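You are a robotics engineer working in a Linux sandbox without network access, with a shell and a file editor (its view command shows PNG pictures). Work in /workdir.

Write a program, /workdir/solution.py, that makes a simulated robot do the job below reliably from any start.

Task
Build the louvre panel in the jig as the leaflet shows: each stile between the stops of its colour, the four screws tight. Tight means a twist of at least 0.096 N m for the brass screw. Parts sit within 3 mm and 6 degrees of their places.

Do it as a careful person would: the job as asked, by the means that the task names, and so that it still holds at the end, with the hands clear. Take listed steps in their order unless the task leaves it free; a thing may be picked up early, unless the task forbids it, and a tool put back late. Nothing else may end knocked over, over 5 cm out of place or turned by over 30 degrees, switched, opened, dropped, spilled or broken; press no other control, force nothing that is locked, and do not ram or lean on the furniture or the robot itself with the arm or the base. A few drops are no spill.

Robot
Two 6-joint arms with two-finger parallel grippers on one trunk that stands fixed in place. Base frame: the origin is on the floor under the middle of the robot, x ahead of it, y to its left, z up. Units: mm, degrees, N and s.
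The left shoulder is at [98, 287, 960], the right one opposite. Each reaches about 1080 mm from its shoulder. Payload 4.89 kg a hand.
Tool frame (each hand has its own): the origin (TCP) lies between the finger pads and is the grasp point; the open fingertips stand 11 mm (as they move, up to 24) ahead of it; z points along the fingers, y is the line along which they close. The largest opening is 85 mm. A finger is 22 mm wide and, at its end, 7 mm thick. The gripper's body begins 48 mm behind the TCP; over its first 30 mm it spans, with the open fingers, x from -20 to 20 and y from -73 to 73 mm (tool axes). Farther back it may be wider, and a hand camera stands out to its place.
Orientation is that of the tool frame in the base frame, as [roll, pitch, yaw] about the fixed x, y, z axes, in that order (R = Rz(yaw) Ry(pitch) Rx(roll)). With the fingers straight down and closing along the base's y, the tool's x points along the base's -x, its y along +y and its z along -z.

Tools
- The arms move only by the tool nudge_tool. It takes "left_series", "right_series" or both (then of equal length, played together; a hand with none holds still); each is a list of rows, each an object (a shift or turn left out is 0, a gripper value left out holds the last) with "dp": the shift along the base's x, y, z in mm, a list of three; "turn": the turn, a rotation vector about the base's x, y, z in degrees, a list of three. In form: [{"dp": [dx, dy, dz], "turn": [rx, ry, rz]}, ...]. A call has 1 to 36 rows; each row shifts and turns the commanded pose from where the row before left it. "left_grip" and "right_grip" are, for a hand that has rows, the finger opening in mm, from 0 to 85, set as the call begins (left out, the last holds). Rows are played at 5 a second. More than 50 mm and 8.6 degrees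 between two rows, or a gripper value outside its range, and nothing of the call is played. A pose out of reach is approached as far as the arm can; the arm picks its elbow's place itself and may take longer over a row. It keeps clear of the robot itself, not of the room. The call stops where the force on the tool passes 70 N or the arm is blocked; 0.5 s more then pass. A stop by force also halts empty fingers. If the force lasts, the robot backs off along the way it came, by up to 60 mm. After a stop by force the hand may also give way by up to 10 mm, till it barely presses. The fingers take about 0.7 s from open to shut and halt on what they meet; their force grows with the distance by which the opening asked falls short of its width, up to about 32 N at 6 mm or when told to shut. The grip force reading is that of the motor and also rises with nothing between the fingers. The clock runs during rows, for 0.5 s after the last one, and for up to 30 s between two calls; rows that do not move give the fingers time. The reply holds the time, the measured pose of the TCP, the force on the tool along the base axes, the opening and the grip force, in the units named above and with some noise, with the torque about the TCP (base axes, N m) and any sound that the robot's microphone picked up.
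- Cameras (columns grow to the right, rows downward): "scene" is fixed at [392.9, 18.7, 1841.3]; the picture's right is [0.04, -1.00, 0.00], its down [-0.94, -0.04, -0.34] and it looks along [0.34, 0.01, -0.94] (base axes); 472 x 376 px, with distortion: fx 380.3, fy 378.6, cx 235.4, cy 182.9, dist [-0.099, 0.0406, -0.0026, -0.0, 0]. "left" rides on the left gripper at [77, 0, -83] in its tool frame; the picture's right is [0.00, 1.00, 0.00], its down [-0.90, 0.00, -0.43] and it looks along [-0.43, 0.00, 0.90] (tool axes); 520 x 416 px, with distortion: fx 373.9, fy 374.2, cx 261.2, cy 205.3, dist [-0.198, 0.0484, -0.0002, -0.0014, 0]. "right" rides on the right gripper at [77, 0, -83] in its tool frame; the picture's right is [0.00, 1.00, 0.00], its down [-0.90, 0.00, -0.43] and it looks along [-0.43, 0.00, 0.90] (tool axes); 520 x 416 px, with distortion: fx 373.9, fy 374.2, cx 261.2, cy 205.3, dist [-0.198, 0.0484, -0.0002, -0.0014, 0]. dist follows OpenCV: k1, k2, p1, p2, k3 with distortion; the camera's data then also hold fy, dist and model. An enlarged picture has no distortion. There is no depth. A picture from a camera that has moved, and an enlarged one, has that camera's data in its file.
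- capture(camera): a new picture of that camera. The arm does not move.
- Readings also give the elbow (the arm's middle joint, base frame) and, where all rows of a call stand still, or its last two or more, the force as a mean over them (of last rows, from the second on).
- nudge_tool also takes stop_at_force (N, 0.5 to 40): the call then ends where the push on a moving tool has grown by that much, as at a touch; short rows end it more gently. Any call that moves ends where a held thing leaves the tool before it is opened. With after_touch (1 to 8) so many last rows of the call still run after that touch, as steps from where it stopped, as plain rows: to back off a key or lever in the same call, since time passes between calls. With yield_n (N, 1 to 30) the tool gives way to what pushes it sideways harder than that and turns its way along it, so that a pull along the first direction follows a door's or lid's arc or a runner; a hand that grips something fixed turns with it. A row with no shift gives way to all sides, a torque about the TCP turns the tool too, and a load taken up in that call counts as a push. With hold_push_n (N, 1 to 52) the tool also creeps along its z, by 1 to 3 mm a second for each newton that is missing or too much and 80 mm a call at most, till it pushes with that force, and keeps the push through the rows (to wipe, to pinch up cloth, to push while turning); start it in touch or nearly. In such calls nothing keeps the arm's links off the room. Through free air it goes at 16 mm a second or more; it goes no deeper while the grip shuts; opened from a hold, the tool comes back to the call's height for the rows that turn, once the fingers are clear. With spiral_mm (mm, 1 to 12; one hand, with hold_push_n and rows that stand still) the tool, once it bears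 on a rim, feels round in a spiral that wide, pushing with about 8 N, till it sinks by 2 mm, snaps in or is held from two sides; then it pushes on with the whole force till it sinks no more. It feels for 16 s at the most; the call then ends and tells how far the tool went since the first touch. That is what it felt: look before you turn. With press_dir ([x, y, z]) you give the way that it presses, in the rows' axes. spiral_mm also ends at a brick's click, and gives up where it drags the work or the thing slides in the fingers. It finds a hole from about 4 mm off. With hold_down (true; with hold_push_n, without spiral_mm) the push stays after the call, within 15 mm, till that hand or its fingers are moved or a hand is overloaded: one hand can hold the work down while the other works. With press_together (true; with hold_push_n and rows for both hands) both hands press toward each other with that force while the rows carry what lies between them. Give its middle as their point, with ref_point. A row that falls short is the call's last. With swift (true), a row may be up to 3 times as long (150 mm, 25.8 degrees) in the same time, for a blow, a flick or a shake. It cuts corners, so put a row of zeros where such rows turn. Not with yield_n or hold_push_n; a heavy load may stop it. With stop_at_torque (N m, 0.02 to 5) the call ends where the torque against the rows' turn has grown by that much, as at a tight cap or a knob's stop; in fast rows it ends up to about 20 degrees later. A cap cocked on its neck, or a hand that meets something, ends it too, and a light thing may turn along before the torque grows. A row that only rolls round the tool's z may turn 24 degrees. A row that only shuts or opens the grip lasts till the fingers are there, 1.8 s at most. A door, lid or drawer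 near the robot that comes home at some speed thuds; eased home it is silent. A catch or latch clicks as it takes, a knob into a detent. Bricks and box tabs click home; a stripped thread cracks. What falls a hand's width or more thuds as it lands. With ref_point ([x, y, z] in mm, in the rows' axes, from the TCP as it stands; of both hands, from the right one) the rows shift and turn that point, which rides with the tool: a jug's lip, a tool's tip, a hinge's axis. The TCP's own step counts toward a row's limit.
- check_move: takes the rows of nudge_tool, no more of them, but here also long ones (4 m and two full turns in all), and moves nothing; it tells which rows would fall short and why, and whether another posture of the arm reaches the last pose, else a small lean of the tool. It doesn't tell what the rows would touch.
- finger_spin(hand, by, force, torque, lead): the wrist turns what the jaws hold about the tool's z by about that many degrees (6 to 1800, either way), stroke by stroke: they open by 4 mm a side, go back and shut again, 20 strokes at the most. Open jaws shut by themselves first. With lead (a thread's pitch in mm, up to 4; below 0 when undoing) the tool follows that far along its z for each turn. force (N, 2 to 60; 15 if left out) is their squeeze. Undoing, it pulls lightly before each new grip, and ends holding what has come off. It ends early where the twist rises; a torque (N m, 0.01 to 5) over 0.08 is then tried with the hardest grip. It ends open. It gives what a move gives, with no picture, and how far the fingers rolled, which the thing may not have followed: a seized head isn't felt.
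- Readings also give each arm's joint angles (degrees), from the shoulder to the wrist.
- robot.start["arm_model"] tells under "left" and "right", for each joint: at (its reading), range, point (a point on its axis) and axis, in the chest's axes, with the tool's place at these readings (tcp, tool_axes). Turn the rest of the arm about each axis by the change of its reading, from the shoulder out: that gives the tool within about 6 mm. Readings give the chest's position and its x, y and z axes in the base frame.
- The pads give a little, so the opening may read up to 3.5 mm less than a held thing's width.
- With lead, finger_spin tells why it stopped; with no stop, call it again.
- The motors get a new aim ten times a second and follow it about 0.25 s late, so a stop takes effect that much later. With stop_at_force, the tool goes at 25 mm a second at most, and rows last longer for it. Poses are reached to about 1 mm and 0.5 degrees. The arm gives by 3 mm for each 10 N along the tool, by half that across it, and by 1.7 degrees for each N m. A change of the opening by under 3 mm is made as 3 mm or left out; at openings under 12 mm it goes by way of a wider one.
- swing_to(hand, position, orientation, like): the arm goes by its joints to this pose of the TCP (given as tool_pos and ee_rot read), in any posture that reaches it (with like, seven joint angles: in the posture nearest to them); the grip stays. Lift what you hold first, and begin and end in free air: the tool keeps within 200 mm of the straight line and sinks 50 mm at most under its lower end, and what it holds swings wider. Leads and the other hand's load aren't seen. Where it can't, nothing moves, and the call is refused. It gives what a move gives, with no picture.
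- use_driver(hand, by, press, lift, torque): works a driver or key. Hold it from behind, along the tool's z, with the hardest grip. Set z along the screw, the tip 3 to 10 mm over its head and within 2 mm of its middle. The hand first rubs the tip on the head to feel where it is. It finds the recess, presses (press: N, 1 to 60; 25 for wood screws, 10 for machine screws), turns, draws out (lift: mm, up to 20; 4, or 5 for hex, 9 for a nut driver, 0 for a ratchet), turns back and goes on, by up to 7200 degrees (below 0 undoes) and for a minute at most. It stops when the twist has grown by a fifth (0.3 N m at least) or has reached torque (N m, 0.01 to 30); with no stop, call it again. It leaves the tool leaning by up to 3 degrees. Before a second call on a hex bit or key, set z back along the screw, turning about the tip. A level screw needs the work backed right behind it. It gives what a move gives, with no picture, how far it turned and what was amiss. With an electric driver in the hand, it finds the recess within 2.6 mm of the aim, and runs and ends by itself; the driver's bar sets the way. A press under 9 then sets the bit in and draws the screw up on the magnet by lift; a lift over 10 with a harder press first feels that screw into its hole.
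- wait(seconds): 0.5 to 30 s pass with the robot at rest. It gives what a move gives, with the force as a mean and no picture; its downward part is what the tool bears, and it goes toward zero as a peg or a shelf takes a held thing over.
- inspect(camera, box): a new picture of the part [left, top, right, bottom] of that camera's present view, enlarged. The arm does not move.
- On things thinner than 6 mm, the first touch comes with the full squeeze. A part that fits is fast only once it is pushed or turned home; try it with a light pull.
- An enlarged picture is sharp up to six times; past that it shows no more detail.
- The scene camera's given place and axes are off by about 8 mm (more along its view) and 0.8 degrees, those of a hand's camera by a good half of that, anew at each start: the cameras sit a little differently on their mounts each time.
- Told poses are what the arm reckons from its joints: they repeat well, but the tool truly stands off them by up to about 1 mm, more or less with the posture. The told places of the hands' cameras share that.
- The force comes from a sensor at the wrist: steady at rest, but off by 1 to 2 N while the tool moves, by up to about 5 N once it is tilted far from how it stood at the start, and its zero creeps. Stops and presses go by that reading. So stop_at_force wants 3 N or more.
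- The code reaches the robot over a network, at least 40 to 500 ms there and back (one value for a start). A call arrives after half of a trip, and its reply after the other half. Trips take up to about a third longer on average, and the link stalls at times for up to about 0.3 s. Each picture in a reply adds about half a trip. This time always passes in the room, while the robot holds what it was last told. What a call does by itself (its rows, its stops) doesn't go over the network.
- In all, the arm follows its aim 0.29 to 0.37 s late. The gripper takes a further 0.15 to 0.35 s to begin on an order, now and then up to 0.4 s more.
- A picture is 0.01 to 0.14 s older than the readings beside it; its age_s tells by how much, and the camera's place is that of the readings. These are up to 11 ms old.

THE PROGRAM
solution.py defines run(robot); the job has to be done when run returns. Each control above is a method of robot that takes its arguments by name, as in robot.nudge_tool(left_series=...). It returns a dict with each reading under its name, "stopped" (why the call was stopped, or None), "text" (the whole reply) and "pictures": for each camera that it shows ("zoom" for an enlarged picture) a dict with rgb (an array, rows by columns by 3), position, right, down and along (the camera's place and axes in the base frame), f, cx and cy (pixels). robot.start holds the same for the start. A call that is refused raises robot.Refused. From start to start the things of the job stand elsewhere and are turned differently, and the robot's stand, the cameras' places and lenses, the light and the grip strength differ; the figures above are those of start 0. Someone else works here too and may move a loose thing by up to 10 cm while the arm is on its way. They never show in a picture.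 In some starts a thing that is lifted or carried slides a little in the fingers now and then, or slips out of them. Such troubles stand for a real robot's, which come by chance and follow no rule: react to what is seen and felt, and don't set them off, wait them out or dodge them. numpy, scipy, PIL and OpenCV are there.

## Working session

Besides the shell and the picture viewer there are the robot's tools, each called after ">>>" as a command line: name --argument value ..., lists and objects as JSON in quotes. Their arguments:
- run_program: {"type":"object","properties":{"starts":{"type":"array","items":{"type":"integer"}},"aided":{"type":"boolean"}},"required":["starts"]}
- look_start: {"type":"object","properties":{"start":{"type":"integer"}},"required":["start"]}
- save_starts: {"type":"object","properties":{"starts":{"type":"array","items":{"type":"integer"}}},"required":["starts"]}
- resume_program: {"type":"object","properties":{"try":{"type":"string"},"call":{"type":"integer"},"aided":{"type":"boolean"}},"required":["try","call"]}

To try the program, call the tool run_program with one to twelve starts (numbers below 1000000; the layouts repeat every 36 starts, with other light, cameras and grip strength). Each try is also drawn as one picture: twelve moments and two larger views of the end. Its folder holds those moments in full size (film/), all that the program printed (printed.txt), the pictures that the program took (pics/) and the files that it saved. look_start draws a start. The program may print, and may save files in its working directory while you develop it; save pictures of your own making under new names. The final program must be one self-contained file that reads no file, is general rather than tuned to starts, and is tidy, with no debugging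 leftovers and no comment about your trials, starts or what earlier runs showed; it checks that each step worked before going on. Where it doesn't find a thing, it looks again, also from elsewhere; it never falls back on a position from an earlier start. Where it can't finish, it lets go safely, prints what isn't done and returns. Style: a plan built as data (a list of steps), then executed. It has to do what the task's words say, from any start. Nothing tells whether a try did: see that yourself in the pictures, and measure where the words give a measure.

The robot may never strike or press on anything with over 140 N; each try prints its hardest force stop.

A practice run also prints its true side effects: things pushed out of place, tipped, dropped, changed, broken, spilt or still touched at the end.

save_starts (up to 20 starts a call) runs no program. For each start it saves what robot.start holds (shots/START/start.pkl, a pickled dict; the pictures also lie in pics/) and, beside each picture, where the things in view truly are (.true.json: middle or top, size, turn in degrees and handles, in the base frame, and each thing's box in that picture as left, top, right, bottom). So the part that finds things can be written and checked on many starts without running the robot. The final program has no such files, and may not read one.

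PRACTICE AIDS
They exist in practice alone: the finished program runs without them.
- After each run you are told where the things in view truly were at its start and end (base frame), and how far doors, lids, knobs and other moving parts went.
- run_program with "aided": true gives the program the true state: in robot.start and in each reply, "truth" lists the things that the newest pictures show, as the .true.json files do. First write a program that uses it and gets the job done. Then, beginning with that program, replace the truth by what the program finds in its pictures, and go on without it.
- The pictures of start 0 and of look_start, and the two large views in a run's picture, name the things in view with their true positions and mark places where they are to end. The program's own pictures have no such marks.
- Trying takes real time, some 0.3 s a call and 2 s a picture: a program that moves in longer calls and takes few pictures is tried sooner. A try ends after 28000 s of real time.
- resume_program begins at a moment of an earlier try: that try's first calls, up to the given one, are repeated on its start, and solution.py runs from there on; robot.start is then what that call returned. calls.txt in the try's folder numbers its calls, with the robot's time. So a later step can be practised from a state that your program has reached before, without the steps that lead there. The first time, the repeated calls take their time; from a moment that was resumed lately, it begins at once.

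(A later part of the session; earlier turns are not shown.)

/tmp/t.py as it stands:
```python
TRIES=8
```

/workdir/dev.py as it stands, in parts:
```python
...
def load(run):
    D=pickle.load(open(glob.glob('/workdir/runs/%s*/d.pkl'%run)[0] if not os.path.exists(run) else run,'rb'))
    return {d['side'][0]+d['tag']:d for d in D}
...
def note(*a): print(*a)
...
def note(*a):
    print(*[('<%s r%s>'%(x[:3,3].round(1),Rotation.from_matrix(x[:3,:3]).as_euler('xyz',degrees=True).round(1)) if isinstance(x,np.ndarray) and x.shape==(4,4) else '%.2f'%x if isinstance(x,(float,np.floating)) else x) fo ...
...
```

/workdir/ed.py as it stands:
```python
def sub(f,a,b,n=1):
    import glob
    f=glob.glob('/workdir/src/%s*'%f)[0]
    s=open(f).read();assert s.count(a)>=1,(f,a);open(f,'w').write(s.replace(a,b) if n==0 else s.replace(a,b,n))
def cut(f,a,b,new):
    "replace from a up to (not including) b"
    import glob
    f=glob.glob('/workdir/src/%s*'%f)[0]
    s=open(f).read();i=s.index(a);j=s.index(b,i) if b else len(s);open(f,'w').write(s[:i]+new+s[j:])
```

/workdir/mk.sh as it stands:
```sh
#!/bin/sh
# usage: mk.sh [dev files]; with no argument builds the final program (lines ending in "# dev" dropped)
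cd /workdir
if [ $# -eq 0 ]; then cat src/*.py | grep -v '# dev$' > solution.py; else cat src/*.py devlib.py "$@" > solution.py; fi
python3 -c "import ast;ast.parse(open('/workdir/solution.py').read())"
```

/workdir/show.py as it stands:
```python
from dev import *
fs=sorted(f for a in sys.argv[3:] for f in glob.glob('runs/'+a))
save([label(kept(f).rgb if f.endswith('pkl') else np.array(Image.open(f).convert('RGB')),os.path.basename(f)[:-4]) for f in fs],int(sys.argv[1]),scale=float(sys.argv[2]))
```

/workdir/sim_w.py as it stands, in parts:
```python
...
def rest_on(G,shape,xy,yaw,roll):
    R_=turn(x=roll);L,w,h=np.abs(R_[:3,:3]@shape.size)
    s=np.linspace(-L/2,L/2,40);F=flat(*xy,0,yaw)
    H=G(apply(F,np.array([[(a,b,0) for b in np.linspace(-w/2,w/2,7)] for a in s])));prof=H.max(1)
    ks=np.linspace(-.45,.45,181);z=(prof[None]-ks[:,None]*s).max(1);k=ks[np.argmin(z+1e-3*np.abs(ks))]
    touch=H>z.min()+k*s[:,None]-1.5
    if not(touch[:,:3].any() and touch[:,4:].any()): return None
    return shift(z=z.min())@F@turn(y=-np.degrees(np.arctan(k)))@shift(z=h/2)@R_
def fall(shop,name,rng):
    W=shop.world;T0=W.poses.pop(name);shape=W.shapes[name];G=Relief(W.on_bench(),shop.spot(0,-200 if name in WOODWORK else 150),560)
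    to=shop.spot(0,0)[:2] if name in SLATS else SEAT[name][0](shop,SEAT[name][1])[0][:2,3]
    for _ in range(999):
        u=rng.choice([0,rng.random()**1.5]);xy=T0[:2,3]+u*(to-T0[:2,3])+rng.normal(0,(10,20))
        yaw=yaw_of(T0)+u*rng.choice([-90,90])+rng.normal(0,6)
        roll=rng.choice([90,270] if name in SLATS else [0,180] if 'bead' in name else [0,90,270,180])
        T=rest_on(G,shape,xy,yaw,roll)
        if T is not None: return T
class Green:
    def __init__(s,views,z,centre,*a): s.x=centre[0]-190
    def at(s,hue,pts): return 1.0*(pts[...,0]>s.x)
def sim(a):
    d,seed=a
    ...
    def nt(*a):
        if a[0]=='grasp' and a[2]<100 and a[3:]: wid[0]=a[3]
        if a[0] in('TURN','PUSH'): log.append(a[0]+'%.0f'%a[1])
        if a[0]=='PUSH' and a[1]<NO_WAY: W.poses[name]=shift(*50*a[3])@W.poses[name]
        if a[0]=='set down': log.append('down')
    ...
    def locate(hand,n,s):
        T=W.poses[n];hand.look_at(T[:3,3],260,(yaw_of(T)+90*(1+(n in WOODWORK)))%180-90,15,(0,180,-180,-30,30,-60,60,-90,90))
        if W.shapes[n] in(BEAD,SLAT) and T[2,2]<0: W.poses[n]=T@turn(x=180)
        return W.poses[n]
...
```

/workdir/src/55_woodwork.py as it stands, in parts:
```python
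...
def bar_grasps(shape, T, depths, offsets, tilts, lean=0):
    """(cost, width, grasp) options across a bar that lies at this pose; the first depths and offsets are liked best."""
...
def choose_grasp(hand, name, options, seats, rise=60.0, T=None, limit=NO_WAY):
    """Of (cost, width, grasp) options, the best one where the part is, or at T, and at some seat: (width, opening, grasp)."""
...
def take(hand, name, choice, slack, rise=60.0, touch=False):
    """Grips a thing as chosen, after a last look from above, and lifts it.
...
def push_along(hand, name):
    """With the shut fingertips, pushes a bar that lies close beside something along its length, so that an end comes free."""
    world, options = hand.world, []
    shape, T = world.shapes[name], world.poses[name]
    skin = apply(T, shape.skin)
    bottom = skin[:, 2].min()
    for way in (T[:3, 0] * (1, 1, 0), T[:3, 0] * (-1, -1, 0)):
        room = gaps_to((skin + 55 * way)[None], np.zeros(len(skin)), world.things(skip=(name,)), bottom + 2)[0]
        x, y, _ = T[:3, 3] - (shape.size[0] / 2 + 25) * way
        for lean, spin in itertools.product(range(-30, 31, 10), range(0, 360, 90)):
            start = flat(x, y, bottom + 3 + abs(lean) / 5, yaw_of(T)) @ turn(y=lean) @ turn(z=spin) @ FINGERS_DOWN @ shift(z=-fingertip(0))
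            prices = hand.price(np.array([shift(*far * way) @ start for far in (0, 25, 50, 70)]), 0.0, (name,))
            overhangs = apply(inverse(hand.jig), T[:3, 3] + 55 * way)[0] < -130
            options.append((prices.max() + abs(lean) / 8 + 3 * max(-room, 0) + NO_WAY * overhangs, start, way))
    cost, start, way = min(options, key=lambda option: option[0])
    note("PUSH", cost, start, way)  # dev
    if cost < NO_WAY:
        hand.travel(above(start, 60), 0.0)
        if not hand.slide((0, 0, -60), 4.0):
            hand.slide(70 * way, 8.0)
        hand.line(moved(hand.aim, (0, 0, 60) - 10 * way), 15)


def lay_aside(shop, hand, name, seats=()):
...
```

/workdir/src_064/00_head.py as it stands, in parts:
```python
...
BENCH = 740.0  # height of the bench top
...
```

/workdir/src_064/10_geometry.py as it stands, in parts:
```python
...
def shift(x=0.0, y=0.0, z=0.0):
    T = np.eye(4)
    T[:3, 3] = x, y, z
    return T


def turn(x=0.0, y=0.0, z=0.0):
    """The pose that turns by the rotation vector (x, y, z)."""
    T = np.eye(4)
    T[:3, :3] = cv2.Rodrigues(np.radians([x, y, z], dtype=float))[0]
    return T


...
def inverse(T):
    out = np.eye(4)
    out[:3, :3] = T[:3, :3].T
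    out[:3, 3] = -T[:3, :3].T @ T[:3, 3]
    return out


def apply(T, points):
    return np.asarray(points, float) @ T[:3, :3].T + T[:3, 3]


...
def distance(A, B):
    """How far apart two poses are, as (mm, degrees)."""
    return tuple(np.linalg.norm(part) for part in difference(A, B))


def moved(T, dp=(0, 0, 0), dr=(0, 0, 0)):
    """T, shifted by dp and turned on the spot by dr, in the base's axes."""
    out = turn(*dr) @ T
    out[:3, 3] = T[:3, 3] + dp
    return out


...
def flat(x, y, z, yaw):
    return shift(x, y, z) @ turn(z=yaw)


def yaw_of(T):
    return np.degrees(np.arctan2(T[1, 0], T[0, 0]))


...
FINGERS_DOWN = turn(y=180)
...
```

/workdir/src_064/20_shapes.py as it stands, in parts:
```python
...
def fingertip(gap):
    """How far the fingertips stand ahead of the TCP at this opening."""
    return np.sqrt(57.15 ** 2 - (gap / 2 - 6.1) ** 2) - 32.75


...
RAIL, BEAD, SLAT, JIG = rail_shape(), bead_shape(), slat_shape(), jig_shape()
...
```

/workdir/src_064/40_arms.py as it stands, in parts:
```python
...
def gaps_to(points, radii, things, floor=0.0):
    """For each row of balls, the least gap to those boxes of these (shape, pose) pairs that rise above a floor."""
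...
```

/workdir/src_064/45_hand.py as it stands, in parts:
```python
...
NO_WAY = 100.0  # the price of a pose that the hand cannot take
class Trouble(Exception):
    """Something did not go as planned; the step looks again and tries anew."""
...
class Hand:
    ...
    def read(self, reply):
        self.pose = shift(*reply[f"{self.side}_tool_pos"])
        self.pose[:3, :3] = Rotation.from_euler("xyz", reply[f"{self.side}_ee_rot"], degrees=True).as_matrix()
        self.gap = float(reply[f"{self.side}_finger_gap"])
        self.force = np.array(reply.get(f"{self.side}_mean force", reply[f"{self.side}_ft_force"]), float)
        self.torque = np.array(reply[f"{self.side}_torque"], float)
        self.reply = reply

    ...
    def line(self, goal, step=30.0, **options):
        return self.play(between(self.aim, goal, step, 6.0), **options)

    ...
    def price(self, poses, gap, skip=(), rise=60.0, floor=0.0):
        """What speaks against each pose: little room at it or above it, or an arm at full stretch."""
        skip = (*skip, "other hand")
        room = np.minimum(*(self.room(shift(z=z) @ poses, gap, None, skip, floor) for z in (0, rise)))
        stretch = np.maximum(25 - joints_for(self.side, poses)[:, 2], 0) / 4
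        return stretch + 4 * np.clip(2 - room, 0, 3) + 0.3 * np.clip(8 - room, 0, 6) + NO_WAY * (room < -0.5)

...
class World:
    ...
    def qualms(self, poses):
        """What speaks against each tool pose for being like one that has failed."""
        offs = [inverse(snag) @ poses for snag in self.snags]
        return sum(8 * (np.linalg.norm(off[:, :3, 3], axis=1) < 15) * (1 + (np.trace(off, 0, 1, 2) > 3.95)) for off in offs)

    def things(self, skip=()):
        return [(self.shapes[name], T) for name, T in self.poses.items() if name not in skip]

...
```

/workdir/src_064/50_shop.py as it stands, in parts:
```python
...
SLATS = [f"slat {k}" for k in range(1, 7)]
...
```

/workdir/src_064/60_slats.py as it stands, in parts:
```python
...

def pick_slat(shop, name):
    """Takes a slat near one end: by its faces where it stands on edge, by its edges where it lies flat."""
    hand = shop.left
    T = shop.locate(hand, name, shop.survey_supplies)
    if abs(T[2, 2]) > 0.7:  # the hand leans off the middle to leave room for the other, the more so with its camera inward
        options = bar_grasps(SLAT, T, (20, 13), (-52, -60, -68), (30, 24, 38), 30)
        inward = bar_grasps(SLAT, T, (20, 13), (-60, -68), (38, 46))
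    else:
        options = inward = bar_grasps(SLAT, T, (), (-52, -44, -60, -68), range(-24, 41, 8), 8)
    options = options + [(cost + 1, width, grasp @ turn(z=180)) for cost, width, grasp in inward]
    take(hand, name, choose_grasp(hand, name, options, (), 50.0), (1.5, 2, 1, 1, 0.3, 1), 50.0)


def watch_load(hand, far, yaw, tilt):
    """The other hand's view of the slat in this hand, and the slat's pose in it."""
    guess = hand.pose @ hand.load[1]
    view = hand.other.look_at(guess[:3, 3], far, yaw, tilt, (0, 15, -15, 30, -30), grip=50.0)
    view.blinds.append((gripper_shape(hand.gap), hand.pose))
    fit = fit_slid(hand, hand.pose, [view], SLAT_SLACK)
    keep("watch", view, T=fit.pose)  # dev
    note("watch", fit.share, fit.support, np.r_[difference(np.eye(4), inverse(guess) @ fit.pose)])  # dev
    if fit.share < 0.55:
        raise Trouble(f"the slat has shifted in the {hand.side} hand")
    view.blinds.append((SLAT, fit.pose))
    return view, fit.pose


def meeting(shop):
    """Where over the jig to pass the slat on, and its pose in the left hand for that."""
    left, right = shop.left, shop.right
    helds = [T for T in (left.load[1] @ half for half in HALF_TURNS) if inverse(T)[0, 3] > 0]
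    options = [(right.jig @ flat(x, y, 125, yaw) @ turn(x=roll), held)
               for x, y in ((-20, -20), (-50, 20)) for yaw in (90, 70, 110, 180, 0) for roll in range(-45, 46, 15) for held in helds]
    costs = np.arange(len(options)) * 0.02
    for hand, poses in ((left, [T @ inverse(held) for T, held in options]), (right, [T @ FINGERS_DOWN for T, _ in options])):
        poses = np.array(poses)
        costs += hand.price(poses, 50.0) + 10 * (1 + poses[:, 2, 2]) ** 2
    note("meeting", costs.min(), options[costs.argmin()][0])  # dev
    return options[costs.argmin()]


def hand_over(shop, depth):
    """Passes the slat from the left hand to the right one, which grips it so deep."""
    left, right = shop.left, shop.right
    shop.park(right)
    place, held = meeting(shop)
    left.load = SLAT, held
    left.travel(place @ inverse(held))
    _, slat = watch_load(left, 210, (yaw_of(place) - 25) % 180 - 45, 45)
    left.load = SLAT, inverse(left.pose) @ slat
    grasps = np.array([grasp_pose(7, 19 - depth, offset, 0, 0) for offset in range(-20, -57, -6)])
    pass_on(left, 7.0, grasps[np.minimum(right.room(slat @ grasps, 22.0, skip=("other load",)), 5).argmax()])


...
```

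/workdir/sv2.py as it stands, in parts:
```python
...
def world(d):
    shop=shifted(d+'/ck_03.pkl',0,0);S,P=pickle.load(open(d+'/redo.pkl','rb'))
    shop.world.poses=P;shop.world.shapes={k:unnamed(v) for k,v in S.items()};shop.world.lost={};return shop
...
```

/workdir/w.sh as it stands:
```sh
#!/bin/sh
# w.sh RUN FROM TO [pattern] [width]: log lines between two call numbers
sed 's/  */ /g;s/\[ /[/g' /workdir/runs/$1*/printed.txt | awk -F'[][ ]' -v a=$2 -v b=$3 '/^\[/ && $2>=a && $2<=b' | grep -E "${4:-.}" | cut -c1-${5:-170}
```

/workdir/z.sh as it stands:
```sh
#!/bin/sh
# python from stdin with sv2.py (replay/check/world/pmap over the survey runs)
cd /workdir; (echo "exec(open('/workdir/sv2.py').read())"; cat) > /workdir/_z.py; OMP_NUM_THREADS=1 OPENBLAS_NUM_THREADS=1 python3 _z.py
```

```bash
cd /workdir; python3 - <<'E'
from ed import *
sub('60','''    take(hand, name, choose_grasp(hand, name, options, (), 50.0), (1.5, 2, 1, 1, 0.3, 1), 50.0)
''','''    choice = choose_grasp(hand, name, options, (), 50.0)
    if choice is None:
        push_along(hand, name)
    take(hand, name, choice, (1.5, 2, 1, 1, 0.3, 1), 50.0)
''')
cut('60','    costs = np.arange(len(options)) * 0.02','    note("meeting"','''    places, helds = (np.array(part) for part in zip(*options))
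    costs = np.arange(len(options)) * 0.02 + shop.world.qualms(places)
    for hand, poses in ((left, places @ np.linalg.inv(helds)), (right, places @ FINGERS_DOWN)):
        costs += hand.price(poses, 50.0) + 10 * (1 + poses[:, 2, 2]) ** 2
    for yaw in (-6, 6):  # the right hand must get there even if the slat is held askew
        costs += right.price(places @ flat(-30, 0, 55, yaw) @ FINGERS_DOWN, 22.0, rise=0.0) / 2
''')
sub('60','''    left.load = SLAT, held
''','''    left.load = SLAT, held
    shop.world.snags.append(place)  # so that a new try meets elsewhere
''')
sub('55','''        hand.line(moved(hand.aim, (0, 0, 60) - 10 * way), 15)
''','''        hand.line(moved(hand.aim, (0, 0, 60) - 10 * way), 15)
        world.lost[name] = shift(*45 * way) @ T
''')
s=open('sim_w.py').read()
s=s.replace("""        T=rest_on(G,shape,xy,yaw,roll)
""","""        T=rest_on(G,shape,xy,yaw,roll)
        nb=[n for n in SLATS if n in W.poses and n not in shop.seated]
        if name in SLATS and nb and rng.random()<.3:
            N=min((W.poses[n] for n in nb),key=lambda N:distance(N,T0)[0]);sg=np.sign(apply(inverse(N),T0[:3,3])[1]);a=np.radians(rng.uniform(15,60))
            return flat(*N[:2,3],BENCH+22,yaw_of(N))@shift(rng.normal(0,6),sg*(3.4+23.5*np.tan(a) if 23.5/np.cos(a)<37.4 else 3.4+37.4*np.sin(a)),0)@turn(x=sg*np.degrees(a))@shift(0,sg*3.4,18.7)
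""")
open('sim_w.py','w').write(s)
E
(cat sim_w.py; echo "NAMES=SLATS
t=time.time();res=pmap(sim,[(d,int(d[-2:])*100+k) for d in surveys() for k in range(6)]);report(res);print(time.time()-t);import collections;print(collections.Counter(' '.join(r[4]) for r in res if r))") | timeout 570 ./z.sh 2>&1 | tail -40 | cut -c1-900
```

```text
214 178
37 3701 slat 2 <[-56.2 234.4  27.7] r[-32.    0.  173.4]> PUSH114 there is no way to grip th PUSH114 there is no way to grip th PUSH114 there is no way to grip th
38 3802 slat 1 <[-57.5 320.5  28.7] r[-21.1   0.   -1.1]> PUSH114 there is no way to grip th PUSH114 there is no way to grip th PUSH114 there is no way to grip th
38 3804 slat 4 <[-48.2 344.1  26. ] r[42.7  0.  -1.1]> PUSH9 there is no way to grip th PUSH2 there is no way to grip th PUSH9 there is no way to grip th
39 3902 slat 3 <[-43.3 327.3  27.3] r[34.5  0.   0.1]> PUSH114 there is no way to grip th PUSH114 there is no way to grip th PUSH114 there is no way to grip th
42 4202 slat 1 <[-45.1 316.7  28.6] r[ 22.5   0.  176.7]> PUSH114 there is no way to grip th PUSH114 there is no way to grip th PUSH114 there is no way to grip th
42 4204 slat 3 <[-53.6 349.   28.5] r[ 23.9   0.  176.7]> PUSH114 there is no way to grip th PUSH114 there is no way to grip th PUSH114 there is no way to grip th
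43 4303 slat 1 <[-86.2 249.   27.9] r[30.4  0.   0.7]> PUSH114 there is no way to grip th PUSH114 there is no way to grip th PUSH114 there is no way to grip th
44 4402 slat 1 <[-36.5 337.   26.9] r[-37.6   0.    5.6]> PUSH114 there is no way to grip th PUSH114 there is no way to grip th PUSH114 there is no way to grip th
46 4600 slat 2 <[-49.3 343.7  26.3] r[-41.3   0.    3.3]> PUSH11 there is no way to grip th PUSH6 there is no way to grip th PUSH11 there is no way to grip th
46 4601 slat 1 <[-45.6 311.   25.5] r[-45.5   0.    3.3]> PUSH6 there is no way to grip th PUSH3 there is no way to grip th PUSH6 there is no way to grip th
46 4602 slat 3 <[-46.2 404.6  26.3] r[41.1  0.   3.4]> PUSH11 there is no way to grip th PUSH2 there is no way to grip th PUSH11 there is no way to grip th
48 4800 slat 1 <[-41.6 260.7  28.1] r[27.9  0.   0.1]> PUSH114 there is no way to grip th PUSH114 there is no way to grip th PUSH114 there is no way to grip th
48 4802 slat 3 <[-39.6 231.8  27.3] r[34.8  0.   0. ]> PUSH114 there is no way to grip th PUSH114 there is no way to grip th PUSH114 there is no way to grip th
49 4904 slat 3 <[-42.8 347.6  26.4] r[-40.7   0.  175.7]> PUSH112 there is no way to grip th PUSH112 there is no way to grip th PUSH112 there is no way to grip th
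51 5100 slat 1 <[-58.9 261.9  27.3] r[35.  -0.   4.9]> PUSH114 there is no way to grip th PUSH114 there is no way to grip th PUSH114 there is no way to grip th
52 5201 slat 2 <[-47.8 323.4  27. ] r[36.9  0.   1.3]> PUSH114 there is no way to grip th PUSH114 there is no way to grip th PUSH114 there is no way to grip th
52 5204 slat 5 <[-52.6 235.2  27.6] r[-32.8   0.    1.2]> PUSH114 there is no way to grip th PUSH114 there is no way to grip th PUSH114 there is no way to grip th
53 5304 slat 1 <[-44.6 328.2  28.6] r[-21.8   0.    1.7]> PUSH114 there is no way to grip th PUSH114 there is no way to grip th PUSH114 there is no way to grip th
54 5401 slat 2 <[-38.1 323.7  25.8] r[-44.2   0.   -0.5]> PUSH6 there is no way to grip th PUSH3 there is no way to grip th PUSH6 there is no way to grip th
55 5501 slat 2 <[-31.6 389.7  27.5] r[ 33.4   0.  171.9]> PUSH114 there is no way to grip th PUSH114 there is no way to grip th PUSH114 there is no way to grip th
56 5601 slat 1 <[-56.1 318.3  27.9] r[-30.2  -0.   -1.1]> PUSH114 there is no way to grip th PUSH114 there is no way to grip th PUSH114 there is no way to grip th
56 5604 slat 1 <[-57.9 315.5  26.6] r[-39.6   0.   -1.1]> PUSH114 there is no way to grip th PUSH114 there is no way to grip th PUSH114 there is no way to grip th
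59 5902 slat 2 <[-54.3 333.2  28.4] r[-24.5   0.    3.7]> PUSH114 there is no way to grip th PUSH114 there is no way to grip th PUSH114 there is no way to grip th
59 5905 slat 4 <[-53.  255.5  28.5] r[23.2  0.   3.8]> PUSH114 there is no way to grip th PUSH114 there is no way to grip th PUSH114 there is no way to grip th
60 6003 slat 3 <[-55.4 240.4  27.7] r[31.4  0.   4.1]> PUSH114 there is no way to grip th PUSH114 there is no way to grip th PUSH114 there is no way to grip th
63 6302 slat 4 <[-58.1 321.8  26.6] r[-39.4   0.   -0.7]> PUSH114 there is no way to grip th PUSH114 there is no way to grip th PUSH114 there is no way to grip th
64 6402 slat 1 <[-63.2 315.1  27.7] r[-31.3   0.    8.1]> PUSH114 there is no way to grip th PUSH114 there is no way to grip th PUSH114 there is no way to grip th
64 6405 slat 4 <[-34.5 274.6  28.6] r[22.5  0.   8.2]> PUSH114 there is no way to grip th PUSH114 there is no way to grip th PUSH114 there is no way to grip th
65 6501 slat 3 <[-56.6 237.   27.6] r[-32.7   0.    2.5]> PUSH114 there is no way to grip th PUSH114 there is no way to grip th PUSH114 there is no way to grip th
65 6502 slat 4 <[-66.9 353.2  28.6] r[22.4  0.   2.5]> PUSH114 there is no way to grip th PUSH114 there is no way to grip th PUSH114 there is no way to grip th
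66 6602 slat 1 <[-57.  329.7  28.2] r[-26.6   0.    5.3]> PUSH114 there is no way to grip th PUSH114 there is no way to grip th PUSH114 there is no way to grip th
68 6800 slat 4 <[-76.5 378.7  26.4] r[-40.6   0.    8.8]> PUSH112 there is no way to grip th PUSH112 there is no way to grip th PUSH112 there is no way to grip th
69 6901 slat 3 <[-65.  361.2  28.4] r[-24.6   0.    1.9]> PUSH114 there is no way to grip th PUSH114 there is no way to grip th PUSH114 there is no way to grip th
69 6902 slat 1 <[-56.9 329.1  28.3] r[-26.1   0.    1.9]> PUSH114 there is no way to grip th PUSH114 there is no way to grip th PUSH114 there is no way to grip th
69 6903 slat 2 <[-60.4 260.7  24.9] r[48.5  0.   1.9]> PUSH2 there is no way to grip th PUSH1 there is no way to grip th PUSH2 there is no way to grip th
69 6904 slat 4 <[-73.2 250.6  28.8] r[18.7  0.   1.9]> PUSH114 there is no way to grip th PUSH114 there is no way to grip th PUSH114 there is no way to grip th
334.4970316886902
Counter({'OK': 148, 'PUSH114 there is no way to grip th PUSH114 there is no way to grip th PUSH114 there is no way to grip th PUSH114 there is no way to grip th': 28, 'PUSH2 there is no way to grip th OK': 14, 'no free way for the right  OK': 10, 'PUSH6 there is no way to grip th PUSH3 there is no way to grip th PUSH6 there is no way to grip th PUSH3 there is no way to grip th': 2, 'PUSH112 there is no way to grip th PUSH112 there is no way to grip th PUSH112 there is no way to grip th PUSH112 there is no way to grip th': 2, 'PUSH9 there is no way to grip th PUSH2 there is no way to grip th PUSH9 there is no way to grip th PUSH2 there is no way to grip th': 1, 'no free way for the left h OK': 1, 'PUSH7 there is no way to grip th no free way for the left h OK': 1, 'PUSH11 there is no way to grip th PUSH6 there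 is no way to grip th PUSH11 there is no way to grip th PUSH6 there is no way to
```

```bash
cd /workdir; for d in runs/0[3-6]*; do grep -H "HUNT slat" $d/printed.txt | grep -v None | sed 's/runs.//; s/.printed.txt//; s/HUNT//; s/ \[[0-9. -]*\] </ </' | awk '!s[$4]++' ; done | cut -c1-110
```

```text
035_start105:[509 1050]  slat 6 <[ 826.5 -176.8  785.3] r[110.2   0.   -0.2]>
035_start91:[484 1039]  slat 6 <[1019.4    8.9  760.5] r[ 27.4   0.1 -84.9]>
061_start305:[242 466]  slat 1 <[758.  -69.3 770.9] r[  0.3   0.1 -88.9]>
061_start307:[316 638]  slat 2 <[635.4 300.1 740.7] r[-95.7  -3.6 -89.7]>
061_start307:[481 962]  slat 3 <[930.9 382.7 743.8] r[ 91.   -0.1 177.7]>
061_start307:[661 1304]  slat 4 <[841.7 219.  773.8] r[ 80.   11.2 117.5]>
063_start305:[261 492]  slat 1 <[714.7 254.8 766.8] r[0.4 0.2 1.8]>
063_start317:[442 837]  slat 5 <[716.9 198.6 767. ] r[0.1 0.1 2.7]>
063_start317:[559 1038]  slat 6 <[710.3 294.4 767.3] r[0.3 0.1 2.8]>
064_start320:[252 529]  slat 1 <[717.1 348.1 766.5] r[0.2 0.1 8.9]>
064_start323:[449 813]  slat 5 <[737.2 196.3 766.7] r[-0.2 -0.1 -1.5]>
064_start326:[322 552]  slat 1 <[718.8 297.5 767.3] r[-0.   0.1 -1.3]>
```

```bash
cd /workdir; grep -H "slipped out" runs/0[3-6]*/printed.txt | grep TROUBLE | sed 's/runs.//; s/.printed.txt//' | sed -E 's/TROUBLE .* the (.*) has slipped out of the (\w+).*/\1 \2/' | tr '\n' ';' | sed 's/_start/\//g' | cut -c1-3000; echo; grep -n "def find_fallen" -B32 -A32 src/35*
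```

```text
030/25:[192 420] rail 2 right;030/25:[236 517] rail 2 right;030/25:[602 1339] bead 1 right;035/104:[84 155] bead 1 right;048/109:[552 1107] bead 2 right;048/124:[83 163] red stile right;048/124:[148 294] blue stile right;048/124:[313 622] rail 1 right;048/130:[112 221] red stile right;048/130:[239 471] red stile right;049/130:[112 221] red stile right;049/130:[196 402] red stile right;050/124:[148 294] blue stile right;052/128:[727 1343] screw 4 left;053/146:[644 1122] screw 4 left;053/149:[634 1146] bead 2 right;053/151:[602 1328] screw 1 left;053/151:[743 1631] screw 4 left;053/153:[679 1257] screw 4 left;053/159:[83 157] red stile right;053/159:[117 224] red stile right;057/203:[605 1102] screw 3 left;061/301:[114 197] blue stile right;061/301:[608 1135] screw 1 left;061/303:[732 1402] screw 4 left;061/305:[217 421] slat 1 left;061/305:[688 1348] screw 3 left;061/305:[722 1418] screw 3 left;061/307:[291 590] slat 2 left;061/307:[451 907] slat 2 left;061/308:[666 1236] screw 4 left;061/311:[234 418] rail 2 right;063/301:[82 140] red stile right;063/301:[763 1391] screw 4 left;063/305:[236 449] slat 1 left;063/307:[179 365] rail 2 right;063/314:[194 340] rail 2 right;063/314:[603 1090] bead 1 right;063/314:[639 1148] bead 1 right;063/317:[417 794] slat 5 left;063/317:[534 994] slat 6 left;064/319:[115 214] blue stile right;064/320:[227 479] slat 1 left;064/320:[265 556] slat 1 left;064/321:[83 155] red stile right;064/322:[116 225] blue stile right;064/323:[424 772] slat 5 left;064/323:[756 1333] screw 4 left;064/325:[82 161] red stile right;064/326:[152 253] rail 1 right;064/326:[297 511] slat 1 left;

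190-    "red stile": Kind(STILE["red"], shift(z=18), stile_pattern("red"), 36, (6, 6, 2, 0.3, 0.3, 3), 360),
191-    "blue stile": Kind(STILE["blue"], shift(z=18), stile_pattern("blue"), 36, (6, 6, 2, 0.3, 0.3, 3), 360),
192-    "rail": Kind(RAIL, shift(z=18), outline("brown", 165, 30), 36, (10, 12, 2, 0.3, 0.3, 5)),
193-    "bead": Kind(BEAD, shift(z=14), outline("brown", 270, 30), 18, (10, 6, 5, 0.5, 2, 3)),
194-    "slat": Kind(SLAT, shift(z=27), outline("white", 169, 7), 46, (8, 6, 1, 2, 0.3, 3)),
195-    "comb": Kind(COMB, shift(), outline("wood", 196, 126), 22, (10, 8, 0, 0, 0, 4)),
196-    "screw block": Kind(SCREW_BLOCK, shift(), outline("wood", 190, 32), 15, (8, 8, 0, 0, 0, 4)),
197-    "driver": Kind(DRIVER, shift(z=226.5), CROSS, 226.5, (4, 4, 1, 0.5, 0.5, 10), 90, range(0, 180, 18), 1.0),
198-    "screw": Kind(SCREW, shift(z=3.4) @ turn(y=83), outline("brass", 22, 5, 3), 3, (0, 3, 4, 14, 0, 0), 180, (0, 180), 1.0),
199-}
200-
201-
202-def kind_of(name):
203-    return KINDS[name.rstrip(" 0123456789")]
204-
205-
206-def resting_poses(size, things, centre, reach=126):
207-    """Poses all round a point in which a bar of this size would rest on the things, and points along its middle line."""
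208-    length, width, height = size
209-    steps, marks = np.arange(-reach, reach + 1, 7.0), np.linspace(-0.47, 0.47, 16) * length
210-    x, y, yaw = (a.ravel() for a in np.meshgrid(centre[0] + steps, centre[1] + steps, np.radians(np.arange(0, 180, 5))))
211-    poses = np.tile(np.eye(4), (len(x), 1, 1))
212-    poses[:, :2, 3], poses[:, :2, 0] = np.c_[x, y], np.c_[np.cos(yaw), np.sin(yaw)]
213-    ground = Relief(things, centre, reach + length / 2, max(width / 2 - 6, 0))(spread_out(poses, np.outer(marks, (1, 0, 0))))
214-    grades = (ground[:, None, 8:] - ground[:, :8, None]) / (marks[8:] - marks[:8, None])
215-    middles = (ground[:, :8, None] - grades * marks[:8, None]).reshape(len(x), -1)
216-    best = np.arange(len(x)), middles.argmax(1)
217-    poses[:, :3, :3] = Rotation.from_euler("yz", np.c_[-np.arctan(grades.reshape(len(x), -1)[best]), yaw]).as_matrix()
218-    poses[:, 2, 3] = middles[best] + height / 2
219-    return poses, spread_out(poses, np.outer(marks, (1, 0, 0)))
220-
221-
222:def find_fallen(shape, hue, views, guess, front, things, alike):
223-    """The pose of a bar of this hue that lies as guessed or anyhow near there, behind the bench's front edge; else None.
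224-
225-    Things that are alike in hue are known already."""
226-    fits = [Fit(shape, guess, views, FALLEN_SLACK / 2, things)]
227-    for R in (np.eye(4), turn(x=90)):
228-        size = np.abs(shape.size @ R[:3, :3])
229-        poses, lines = resting_poses(size, things, guess[:3, 3])
230-        scores = np.where(poses[:, 0, 3] > front, 0, -np.inf)
231-        for view in views:
232-            signs = view.free() * (hues(view.rgb)[hue] * (1.1 + 0.9 * view.free(alike)) - 1)
233-            pixels = view.project(lines).reshape(-1, 37 * 16, 2)
234-            signs = view.sample(pixels, cv2.GaussianBlur(signs, (0, 0), 1 + size[1] / 5)) * view.inside(pixels)
235-            scores += signs.reshape(len(poses), -1).sum(1)
236-        for _ in range(5):
237-            k = scores.argmax()
238-            first = max((Fit(shape, poses[k] @ R @ turn(x=roll), views, FALLEN_SLACK, things) for roll in (0, -22, 22)),
239-                        key=lambda fit: fit.score)
240-            fits += [Fit(shape, first.pose @ half, views, FALLEN_SLACK / 2, things) for half in HALF_TURNS]
241-            note("  fallen", scores[k] / 16 / len(views), poses[k] @ R, first.share, *[fit.score for fit in fits[-4:]])  # dev
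242-            scores[np.linalg.norm(lines - lines[k], axis=2).max(1) < 22] = -np.inf
243-    fits = [fit for fit in fits if fit.share > 0.55 and lies_clear(shape, fit.pose, things)]
244-    return max(fits, key=lambda fit: fit.score).pose if fits else None
245-
246-
247-def bead_way_round(T, view):
248-    """A bead's pose, turned end for end if its holes show on the other side."""
249-    def brightness(y):
250-        points = apply(T, [(-HOLE_X, y, 4), (HOLE_X, y, 4)])
251-        return view.sample(view.project(points)[None])[0].sum(1)[view.sees(points)].sum()
252-    return T if brightness(HOLE_Y) <= brightness(-HOLE_Y) else T @ turn(z=180)
```

```bash
cd /workdir; python3 - <<'E'
from ed import *
cut('60','def pick_slat(shop, name):','def watch_load','''def slat_grasps(T):
    """Options near one end of a slat: by its faces where it stands on edge, by its edges where it lies flat."""
    if abs(T[2, 2]) > 0.7:  # the hand leans off the middle to leave room for the other, the more so with its camera inward
        options = bar_grasps(SLAT, T, (20, 13), (-52, -60, -68), (30, 24, 38), 30)
        inward = bar_grasps(SLAT, T, (20, 13), (-60, -68), (38, 46))
    else:
        options = inward = bar_grasps(SLAT, T, (), (-52, -44, -60, -68), range(-24, 41, 8), 8)
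    return options + [(cost + 1, width, grasp @ turn(z=180)) for cost, width, grasp in inward]


def pick_slat(shop, name):
    hand, slack = shop.left, (1.5, 2, 1, 1, 0.3, 1)
    T = shop.locate(hand, name, shop.survey_supplies)
    choice = choose_grasp(hand, name, slat_grasps(T), (), 50.0)
    if choice is not None:
        return take(hand, name, choice, slack, 50.0)
    level = turn(x=-np.degrees(np.arctan2(T[2, 1], T[2, 2])))  # a slat that leans comes upright between the closing fingers
    options = [(cost, np.abs(level[:3, 1]) @ SLAT.size, grasp) for cost, _, grasp in slat_grasps(T @ level)]
    choice = choose_grasp(hand, name, options, (), 50.0, T @ level) if T[2, 2] > 0.55 else None
    if choice is None:
        push_along(hand, name)
        raise Trouble(f"the {name} lies too close to something")
    take(hand, name, (7.0, choice[1], level @ choice[2]), slack, 50.0)
    hand.load = SLAT, hand.load[1] @ level


''')
cut('55','    for way in (T[:3, 0] * (1, 1, 0)','    cost, start, way = min(options','''    for way in (T[:3, 0] * (1, 1, 0), T[:3, 0] * (-1, -1, 0)):
        room = gaps_to((skin + 55 * way)[None], np.zeros(len(skin)), world.things(skip=(name,)), bottom + 2)[0]
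        cost = 3 * max(-room, 0) + NO_WAY * (apply(inverse(hand.jig), T[:3, 3] + 55 * way)[0] < -130)
        behind = flat(*(T[:3, 3] - (shape.size[0] / 2 + 25) * way)[:2], bottom + 3, yaw_of(T))
        ways = [*itertools.product((0, -5, 5, -10, 10), range(-30, 31, 10), range(0, 360, 90))]
        starts = np.array([behind @ shift(0, aside, abs(lean) / 5) @ turn(y=lean) @ turn(z=spin) for aside, lean, spin in ways])
        starts = starts @ FINGERS_DOWN @ shift(z=-fingertip(0))
        costs = np.max([hand.price(shift(*far * way) @ starts, 0.0, (name,)) for far in (0, 25, 50, 70)], 0)
        costs += cost + np.abs(ways) @ (0.4, 0.125, 0)
        options.append((costs.min(), starts[costs.argmin()], way))
''')
s=open('sim_w.py').read()
s=s.replace("wid[0]=a[3]","wid[0]=a[3] if a[3]==round(a[3]) else 7")
open('sim_w.py','w').write(s)
E
(cat sim_w.py; echo "NAMES=SLATS
t=time.time();res=pmap(sim,[(d,int(d[-2:])*100+k) for d in surveys() for k in range(6)]);report(res);print(time.time()-t);import collections;print(collections.Counter(re.sub(r'\d+','',' '.join(r[4])) for r in res if r))") | timeout 570 ./z.sh 2>&1 | tail -20 | cut -c1-600
```

```text
214 214
299.9598398208618
Counter({'OK': 188, 'PUSH the slat  lies too close  OK': 13, 'no free way for the right  OK': 10, 'no free way for the left h OK': 1, 'no free way for the left h no free way for the left h OK': 1, 'PUSH the slat  lies too close  PUSH the slat  lies too close  OK': 1})
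```

```bash
cd /workdir; cat devlib.py; cat r.sh
```

```text
import pickle,time,traceback,os
np.set_printoptions(precision=2,suppress=True,linewidth=200)
CALLS=[0];CLOCK=[0];LOG=[]
class Spy:
    def __init__(s,r): s._r=r;s.start=r.start;s.Refused=r.Refused;s.truth=r.start.get('truth')
    def __getattr__(s,n):
        f=getattr(s._r,n)
        def g(**k):
            r=f(**k);CALLS[0]+=1;CLOCK[0]=r.get('clock',CLOCK[0])
            if r.get('truth'): s.truth=r['truth']
            if n=='nudge_tool': open('replies.txt','a').write('[%d] %s | %s\n'%(CALLS[0],{a:(len(b) if 'series' in a else b) for a,b in k.items()},str(r.get('text')).replace('\n',' ; ')))
            for key in r:
                if 'sound' in key or 'heard' in key: note('SOUND',r[key])
            if r.get('stopped') and 'stop_at_force' not in k: note('STOP',n,r['stopped'])
            return r
        return g
SPY=[]
def note(*a):
    if a[0]=='TROUBLE': SPY[0].capture(camera='scene')
    print('[%d %.0f]'%(CALLS[0],CLOCK[0]),*[pp(x) for x in a])
def pp(x):
    if isinstance(x,np.ndarray) and x.shape==(4,4): return '<%s r%s>'%(x[:3,3].round(1),Rotation.from_matrix(x[:3,:3]).as_euler('xyz',degrees=True).round(1))
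    if isinstance(x,(float,np.floating)): return '%.2f'%x
    return x
def keep(tag,view,**k):
    v=View.__new__(View);v.__dict__.update(view.__dict__);v.rgb=np.clip(view.rgb,0,255).astype(np.uint8);v.smooth=None
    v.blinds=[(s.__dict__,T) for s,T in view.blinds]
    pickle.dump((v.__dict__,k),open('v%04d_%s_%d.pkl'%(CALLS[0],tag.replace(' ','_'),len(LOG)),'wb'));LOG.append(0)
def named(s):
    for k,v in [*globals().items(),*(('STILE["%s"]'%k,v) for k,v in STILE.items())]:
        if v is s: return k
    return s.__dict__
def unnamed(v):
    if isinstance(v,str): return eval(v)
    s=Shape.__new__(Shape);s.__dict__.update(v);return s
def checkpoint(job,tag):
    d=dict(calls=CALLS[0],poses=job.world.poses,lost=job.world.lost,shapes={k:named(v) for k,v in job.world.shapes.items()},
        hands={h.side:dict(mount=h.mount,tint=h.tint,aim=h.aim,jig=h.jig,held=h.held,pose=h.pose,gap=h.gap,load=h.load and (named(h.load[0]),h.load[1])) for h in(job.left,job.right)},
        job={k:v for k,v in job.__dict__.items() if k not in('robot','world','left','right')})
    pickle.dump(d,open('ck_%s.pkl'%tag,'wb'))
def restore(job,path):
    d=pickle.load(open(path,'rb'));CALLS[0]=d['calls'];job.world.poses=d['poses'];job.world.lost=d.get('lost',{});job.jig_cleared=True
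    for k,v in d['shapes'].items(): job.world.shapes[k]=unnamed(v)
    for h in(job.left,job.right):
        h.__dict__.update(d['hands'][h.side])
        if h.load: h.load=unnamed(h.load[0]),h.load[1]
    job.__dict__.update(d['job'])
def run(robot):
    SPY.append(Spy(robot));shop=Shop(SPY[0]);first=0;t0=time.process_time()
    global LAST
    if RESUMES:
        _,path,first,LAST=min(RESUMES,key=lambda r:abs(r[0]-robot.start['clock']));restore(shop,path);note('resumed',path)
    if RESUME: restore(shop,RESUME[0]);first=RESUME[1]
    try:
        for number,step in list(enumerate(PLAN))[first:LAST]:
            if number in SKIP: continue
            STEP[0]=number;ok=attempt(shop,*step)
            if not ok:
                note('FAILED',number,step[0])
                if not GO_ON or number<5 or shop.left.held or shop.right.held: break
                shop.world.drop(step[2] if len(step)>2 else '')
            shop.right.rest();checkpoint(shop,'%02d'%(number+1));note('DONE',number,step[0],'tries',shop.tries,'cpu',time.process_time()-t0)
        else: note('ALL DONE')
    except Exception: traceback.print_exc(file=__import__('sys').stdout)
    print(' '*3000)
STEP=[0];DROPS={};RNG=np.random.default_rng(1)
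_play=Hand.play
def chaos_play(self,poses,grip=None,**k):
    "dev only: lets the load fall during a travel. DROPS: step -> list of (travel count with load, share of the way)"
    todo=DROPS.get(STEP[0])
    if todo and self.held and not k and sys._getframe(1).f_code.co_name=='travel' and len(poses)>3:
        n,share=todo[0]
        if n>0: todo[0]=(n-1,share)
        else:
            todo.pop(0);c=max(2,int(len(poses)*share));held=self.held
            if c>2: _play(self,poses[:c-2])
            self.held=None;_play(self,poses[c-2:c+1],self.gap+16);note('CHAOS drop',held,self.pose@self.load[1]);_play(self,[self.aim]*2);_play(self,[self.aim]*5,0);self.held=held
            self.mind_load();return True
    return _play(self,poses,grip,**k)
Hand.play=chaos_play
import sys
RESUMES=();RESUME=None;LAST=99;SKIP=();GO_ON=False
#!/bin/sh
# r.sh RUN STEP [extra python]: dev build that resumes RUN before plan step STEP; prints the call number. r.sh - : full dev build
cd /workdir
if [ "$1" = "-" ]; then echo "$2" > /tmp/t.py; else
f=$(ls /workdir/runs/$1*/ck_$(printf %02d $2).pkl | tail -1)
printf "RESUME=('$f',$2)\n$3\n" > /tmp/t.py
python3 -c "import pickle;print('$f',pickle.load(open('$f','rb'))['calls'])"; fi
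./mk.sh /tmp/t.py
```

```bash
cd /workdir; ./w.sh 064_start325 825 940 'refit driver|TROUBLE|grasp' 150; ./w.sh 064_start325 345 415 'refit slat|TROUBLE|HUNT|found slat 3' 150; python3 show.py 3 1.0 '064_start325/v08[35]*hover_dr*' '064_start325/v093*hover_dr*' '064_start325/v03[57]*pre_slat*' '063_start315/v076*hover_dr*'
```

```text
[828 1761] refit driver 0.96 0.83 <[827.2 386.4 965.8] r[0.3 -0. 6.8]> [0.56 0.07 -0.24 -0.18 -0.05 -0.72]
[828 1761] grasp driver 3.00 42.00 52.00 <[0. 0. -24.] r[180. 50. -90.]>
[832 1769] refit driver 0.59 0.05 <[827.1 387.5 965.7] r[0.2 -0.1 6.7]> [-0.13 1.03 -0.01 -0.01 -0.12 -0.03]
[833 1769] TROUBLE tighten screw 1 the driver does not show where it was None None
[848 1797] refit driver 0.97 0.85 <[827.4 386.6 965.6] r[0.4 0. 7.3]> [0.48 -0.13 -0.1 0.08 0.08 -0.01]
[848 1797] grasp driver 10.76 42.00 52.00 <[0. 0. -24.] r[180. 50. 180.]>
[852 1804] refit driver 0.66 0.00 <[828.5 386.6 965.7] r[0.4 0. 7.8]> [1.11 0.05 0.1 0. -0.01 0.49]
[853 1804] TROUBLE tighten screw 1 the driver does not show where it was None None
[868 1832] refit driver 0.96 0.77 <[827.6 386.6 965.6] r[0.3 0.2 6.9]> [0.59 0.07 -0.13 -0.06 0.06 -0.5 ]
[868 1832] grasp driver 27.00 42.00 52.00 <[0. 0. -24.] r[180. 50. -90.]>
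[872 1840] refit driver 0.60 0.12 <[827.1 387.3 965.6] r[0.3 -0. 6.6]> [-0.45 0.76 -0.04 0.01 -0.17 -0.28]
[873 1840] TROUBLE tighten screw 1 the driver does not show where it was None None
[888 1869] refit driver 0.97 0.80 <[827.9 386.6 965.5] r[-0.3 -0.2 -173. ]> [0.8 -0.03 -0.08 0.03 0.09 -0.26]
[888 1869] grasp driver 37.81 42.00 52.00 <[0. 0. -24.] r[180. 50. -0.]>
[892 1876] refit driver 0.65 0.00 <[828.4 386.5 965.5] r[-0.3 -0.2 -172.4]> [0.56 -0.07 0.02 0.07 -0. 0.57]
[893 1876] TROUBLE tighten screw 1 the driver does not show where it was None None
[908 1903] refit driver 0.97 0.83 <[827.8 386.5 965.7] r[0.2 0.2 7. ]> [0.54 -0.13 -0.11 0.08 -0.01 -0.22]
[908 1903] grasp driver 51.00 42.00 52.00 <[0. 0. -24.] r[180. 50. -90.]>
[912 1912] refit driver 0.57 0.05 <[827.1 387.4 965.7] r[0.3 -0. 6.6]> [-0.64 0.87 -0. 0.04 -0.2 -0.35]
[913 1912] TROUBLE tighten screw 1 the driver does not show where it was None None
[928 1940] refit driver 0.98 0.88 <[827.6 386.7 965.3] r[0.4 0.2 7.3]> [0.62 0.2 -0.06 -0.11 -0.03 -0.52]
[928 1940] grasp driver 61.99 42.00 52.00 <[0. 0. -24.] r[180. 50. 180.]>
[932 1947] refit driver 0.74 0.36 <[828.8 386.7 965.6] r[0.4 0.3 7.7]> [1.12 -0.06 0.25 0. 0.06 0.45]
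[355 749] refit slat 3 0.73 0.25 <[787.2 280.9 767.4] r[-0.5 -0. 173.5]> [-7.61 0.53 -0.12 0.17 -0.02 0.05]
[356 749] TROUBLE slide in slat 3 the slat 3 is not where it was None None
[372 778] found slat 3 <[794.6 280.3 767.4] r[-0.1 -0. 173.5]>
[375 788] refit slat 3 0.72 0.04 <[791.1 280.8 767.3] r[-0.4 -0. 173.5]> [-3.48 0.54 -0.12 0.35 -0.04 -0.02]
[376 788] TROUBLE slide in slat 3 the slat 3 is not where it was None None
[392 818] found slat 3 <[794.6 280.9 766.9] r[-2.2 -0. 173.5]>
[395 828] refit slat 3 0.84 0.71 <[795.2 280.8 766.6] r[-2.2 -0. 173.5]> [0.58 -0.19 -0.2 -0.06 0.01 0.02]
[399 836] refit slat 3 0.68 0.42 <[796.3 280.2 767.2] r[-1.7 -0.1 173.9]> [1.05 -0.6 0.51 -0.47 0.07 0.4 ]
```

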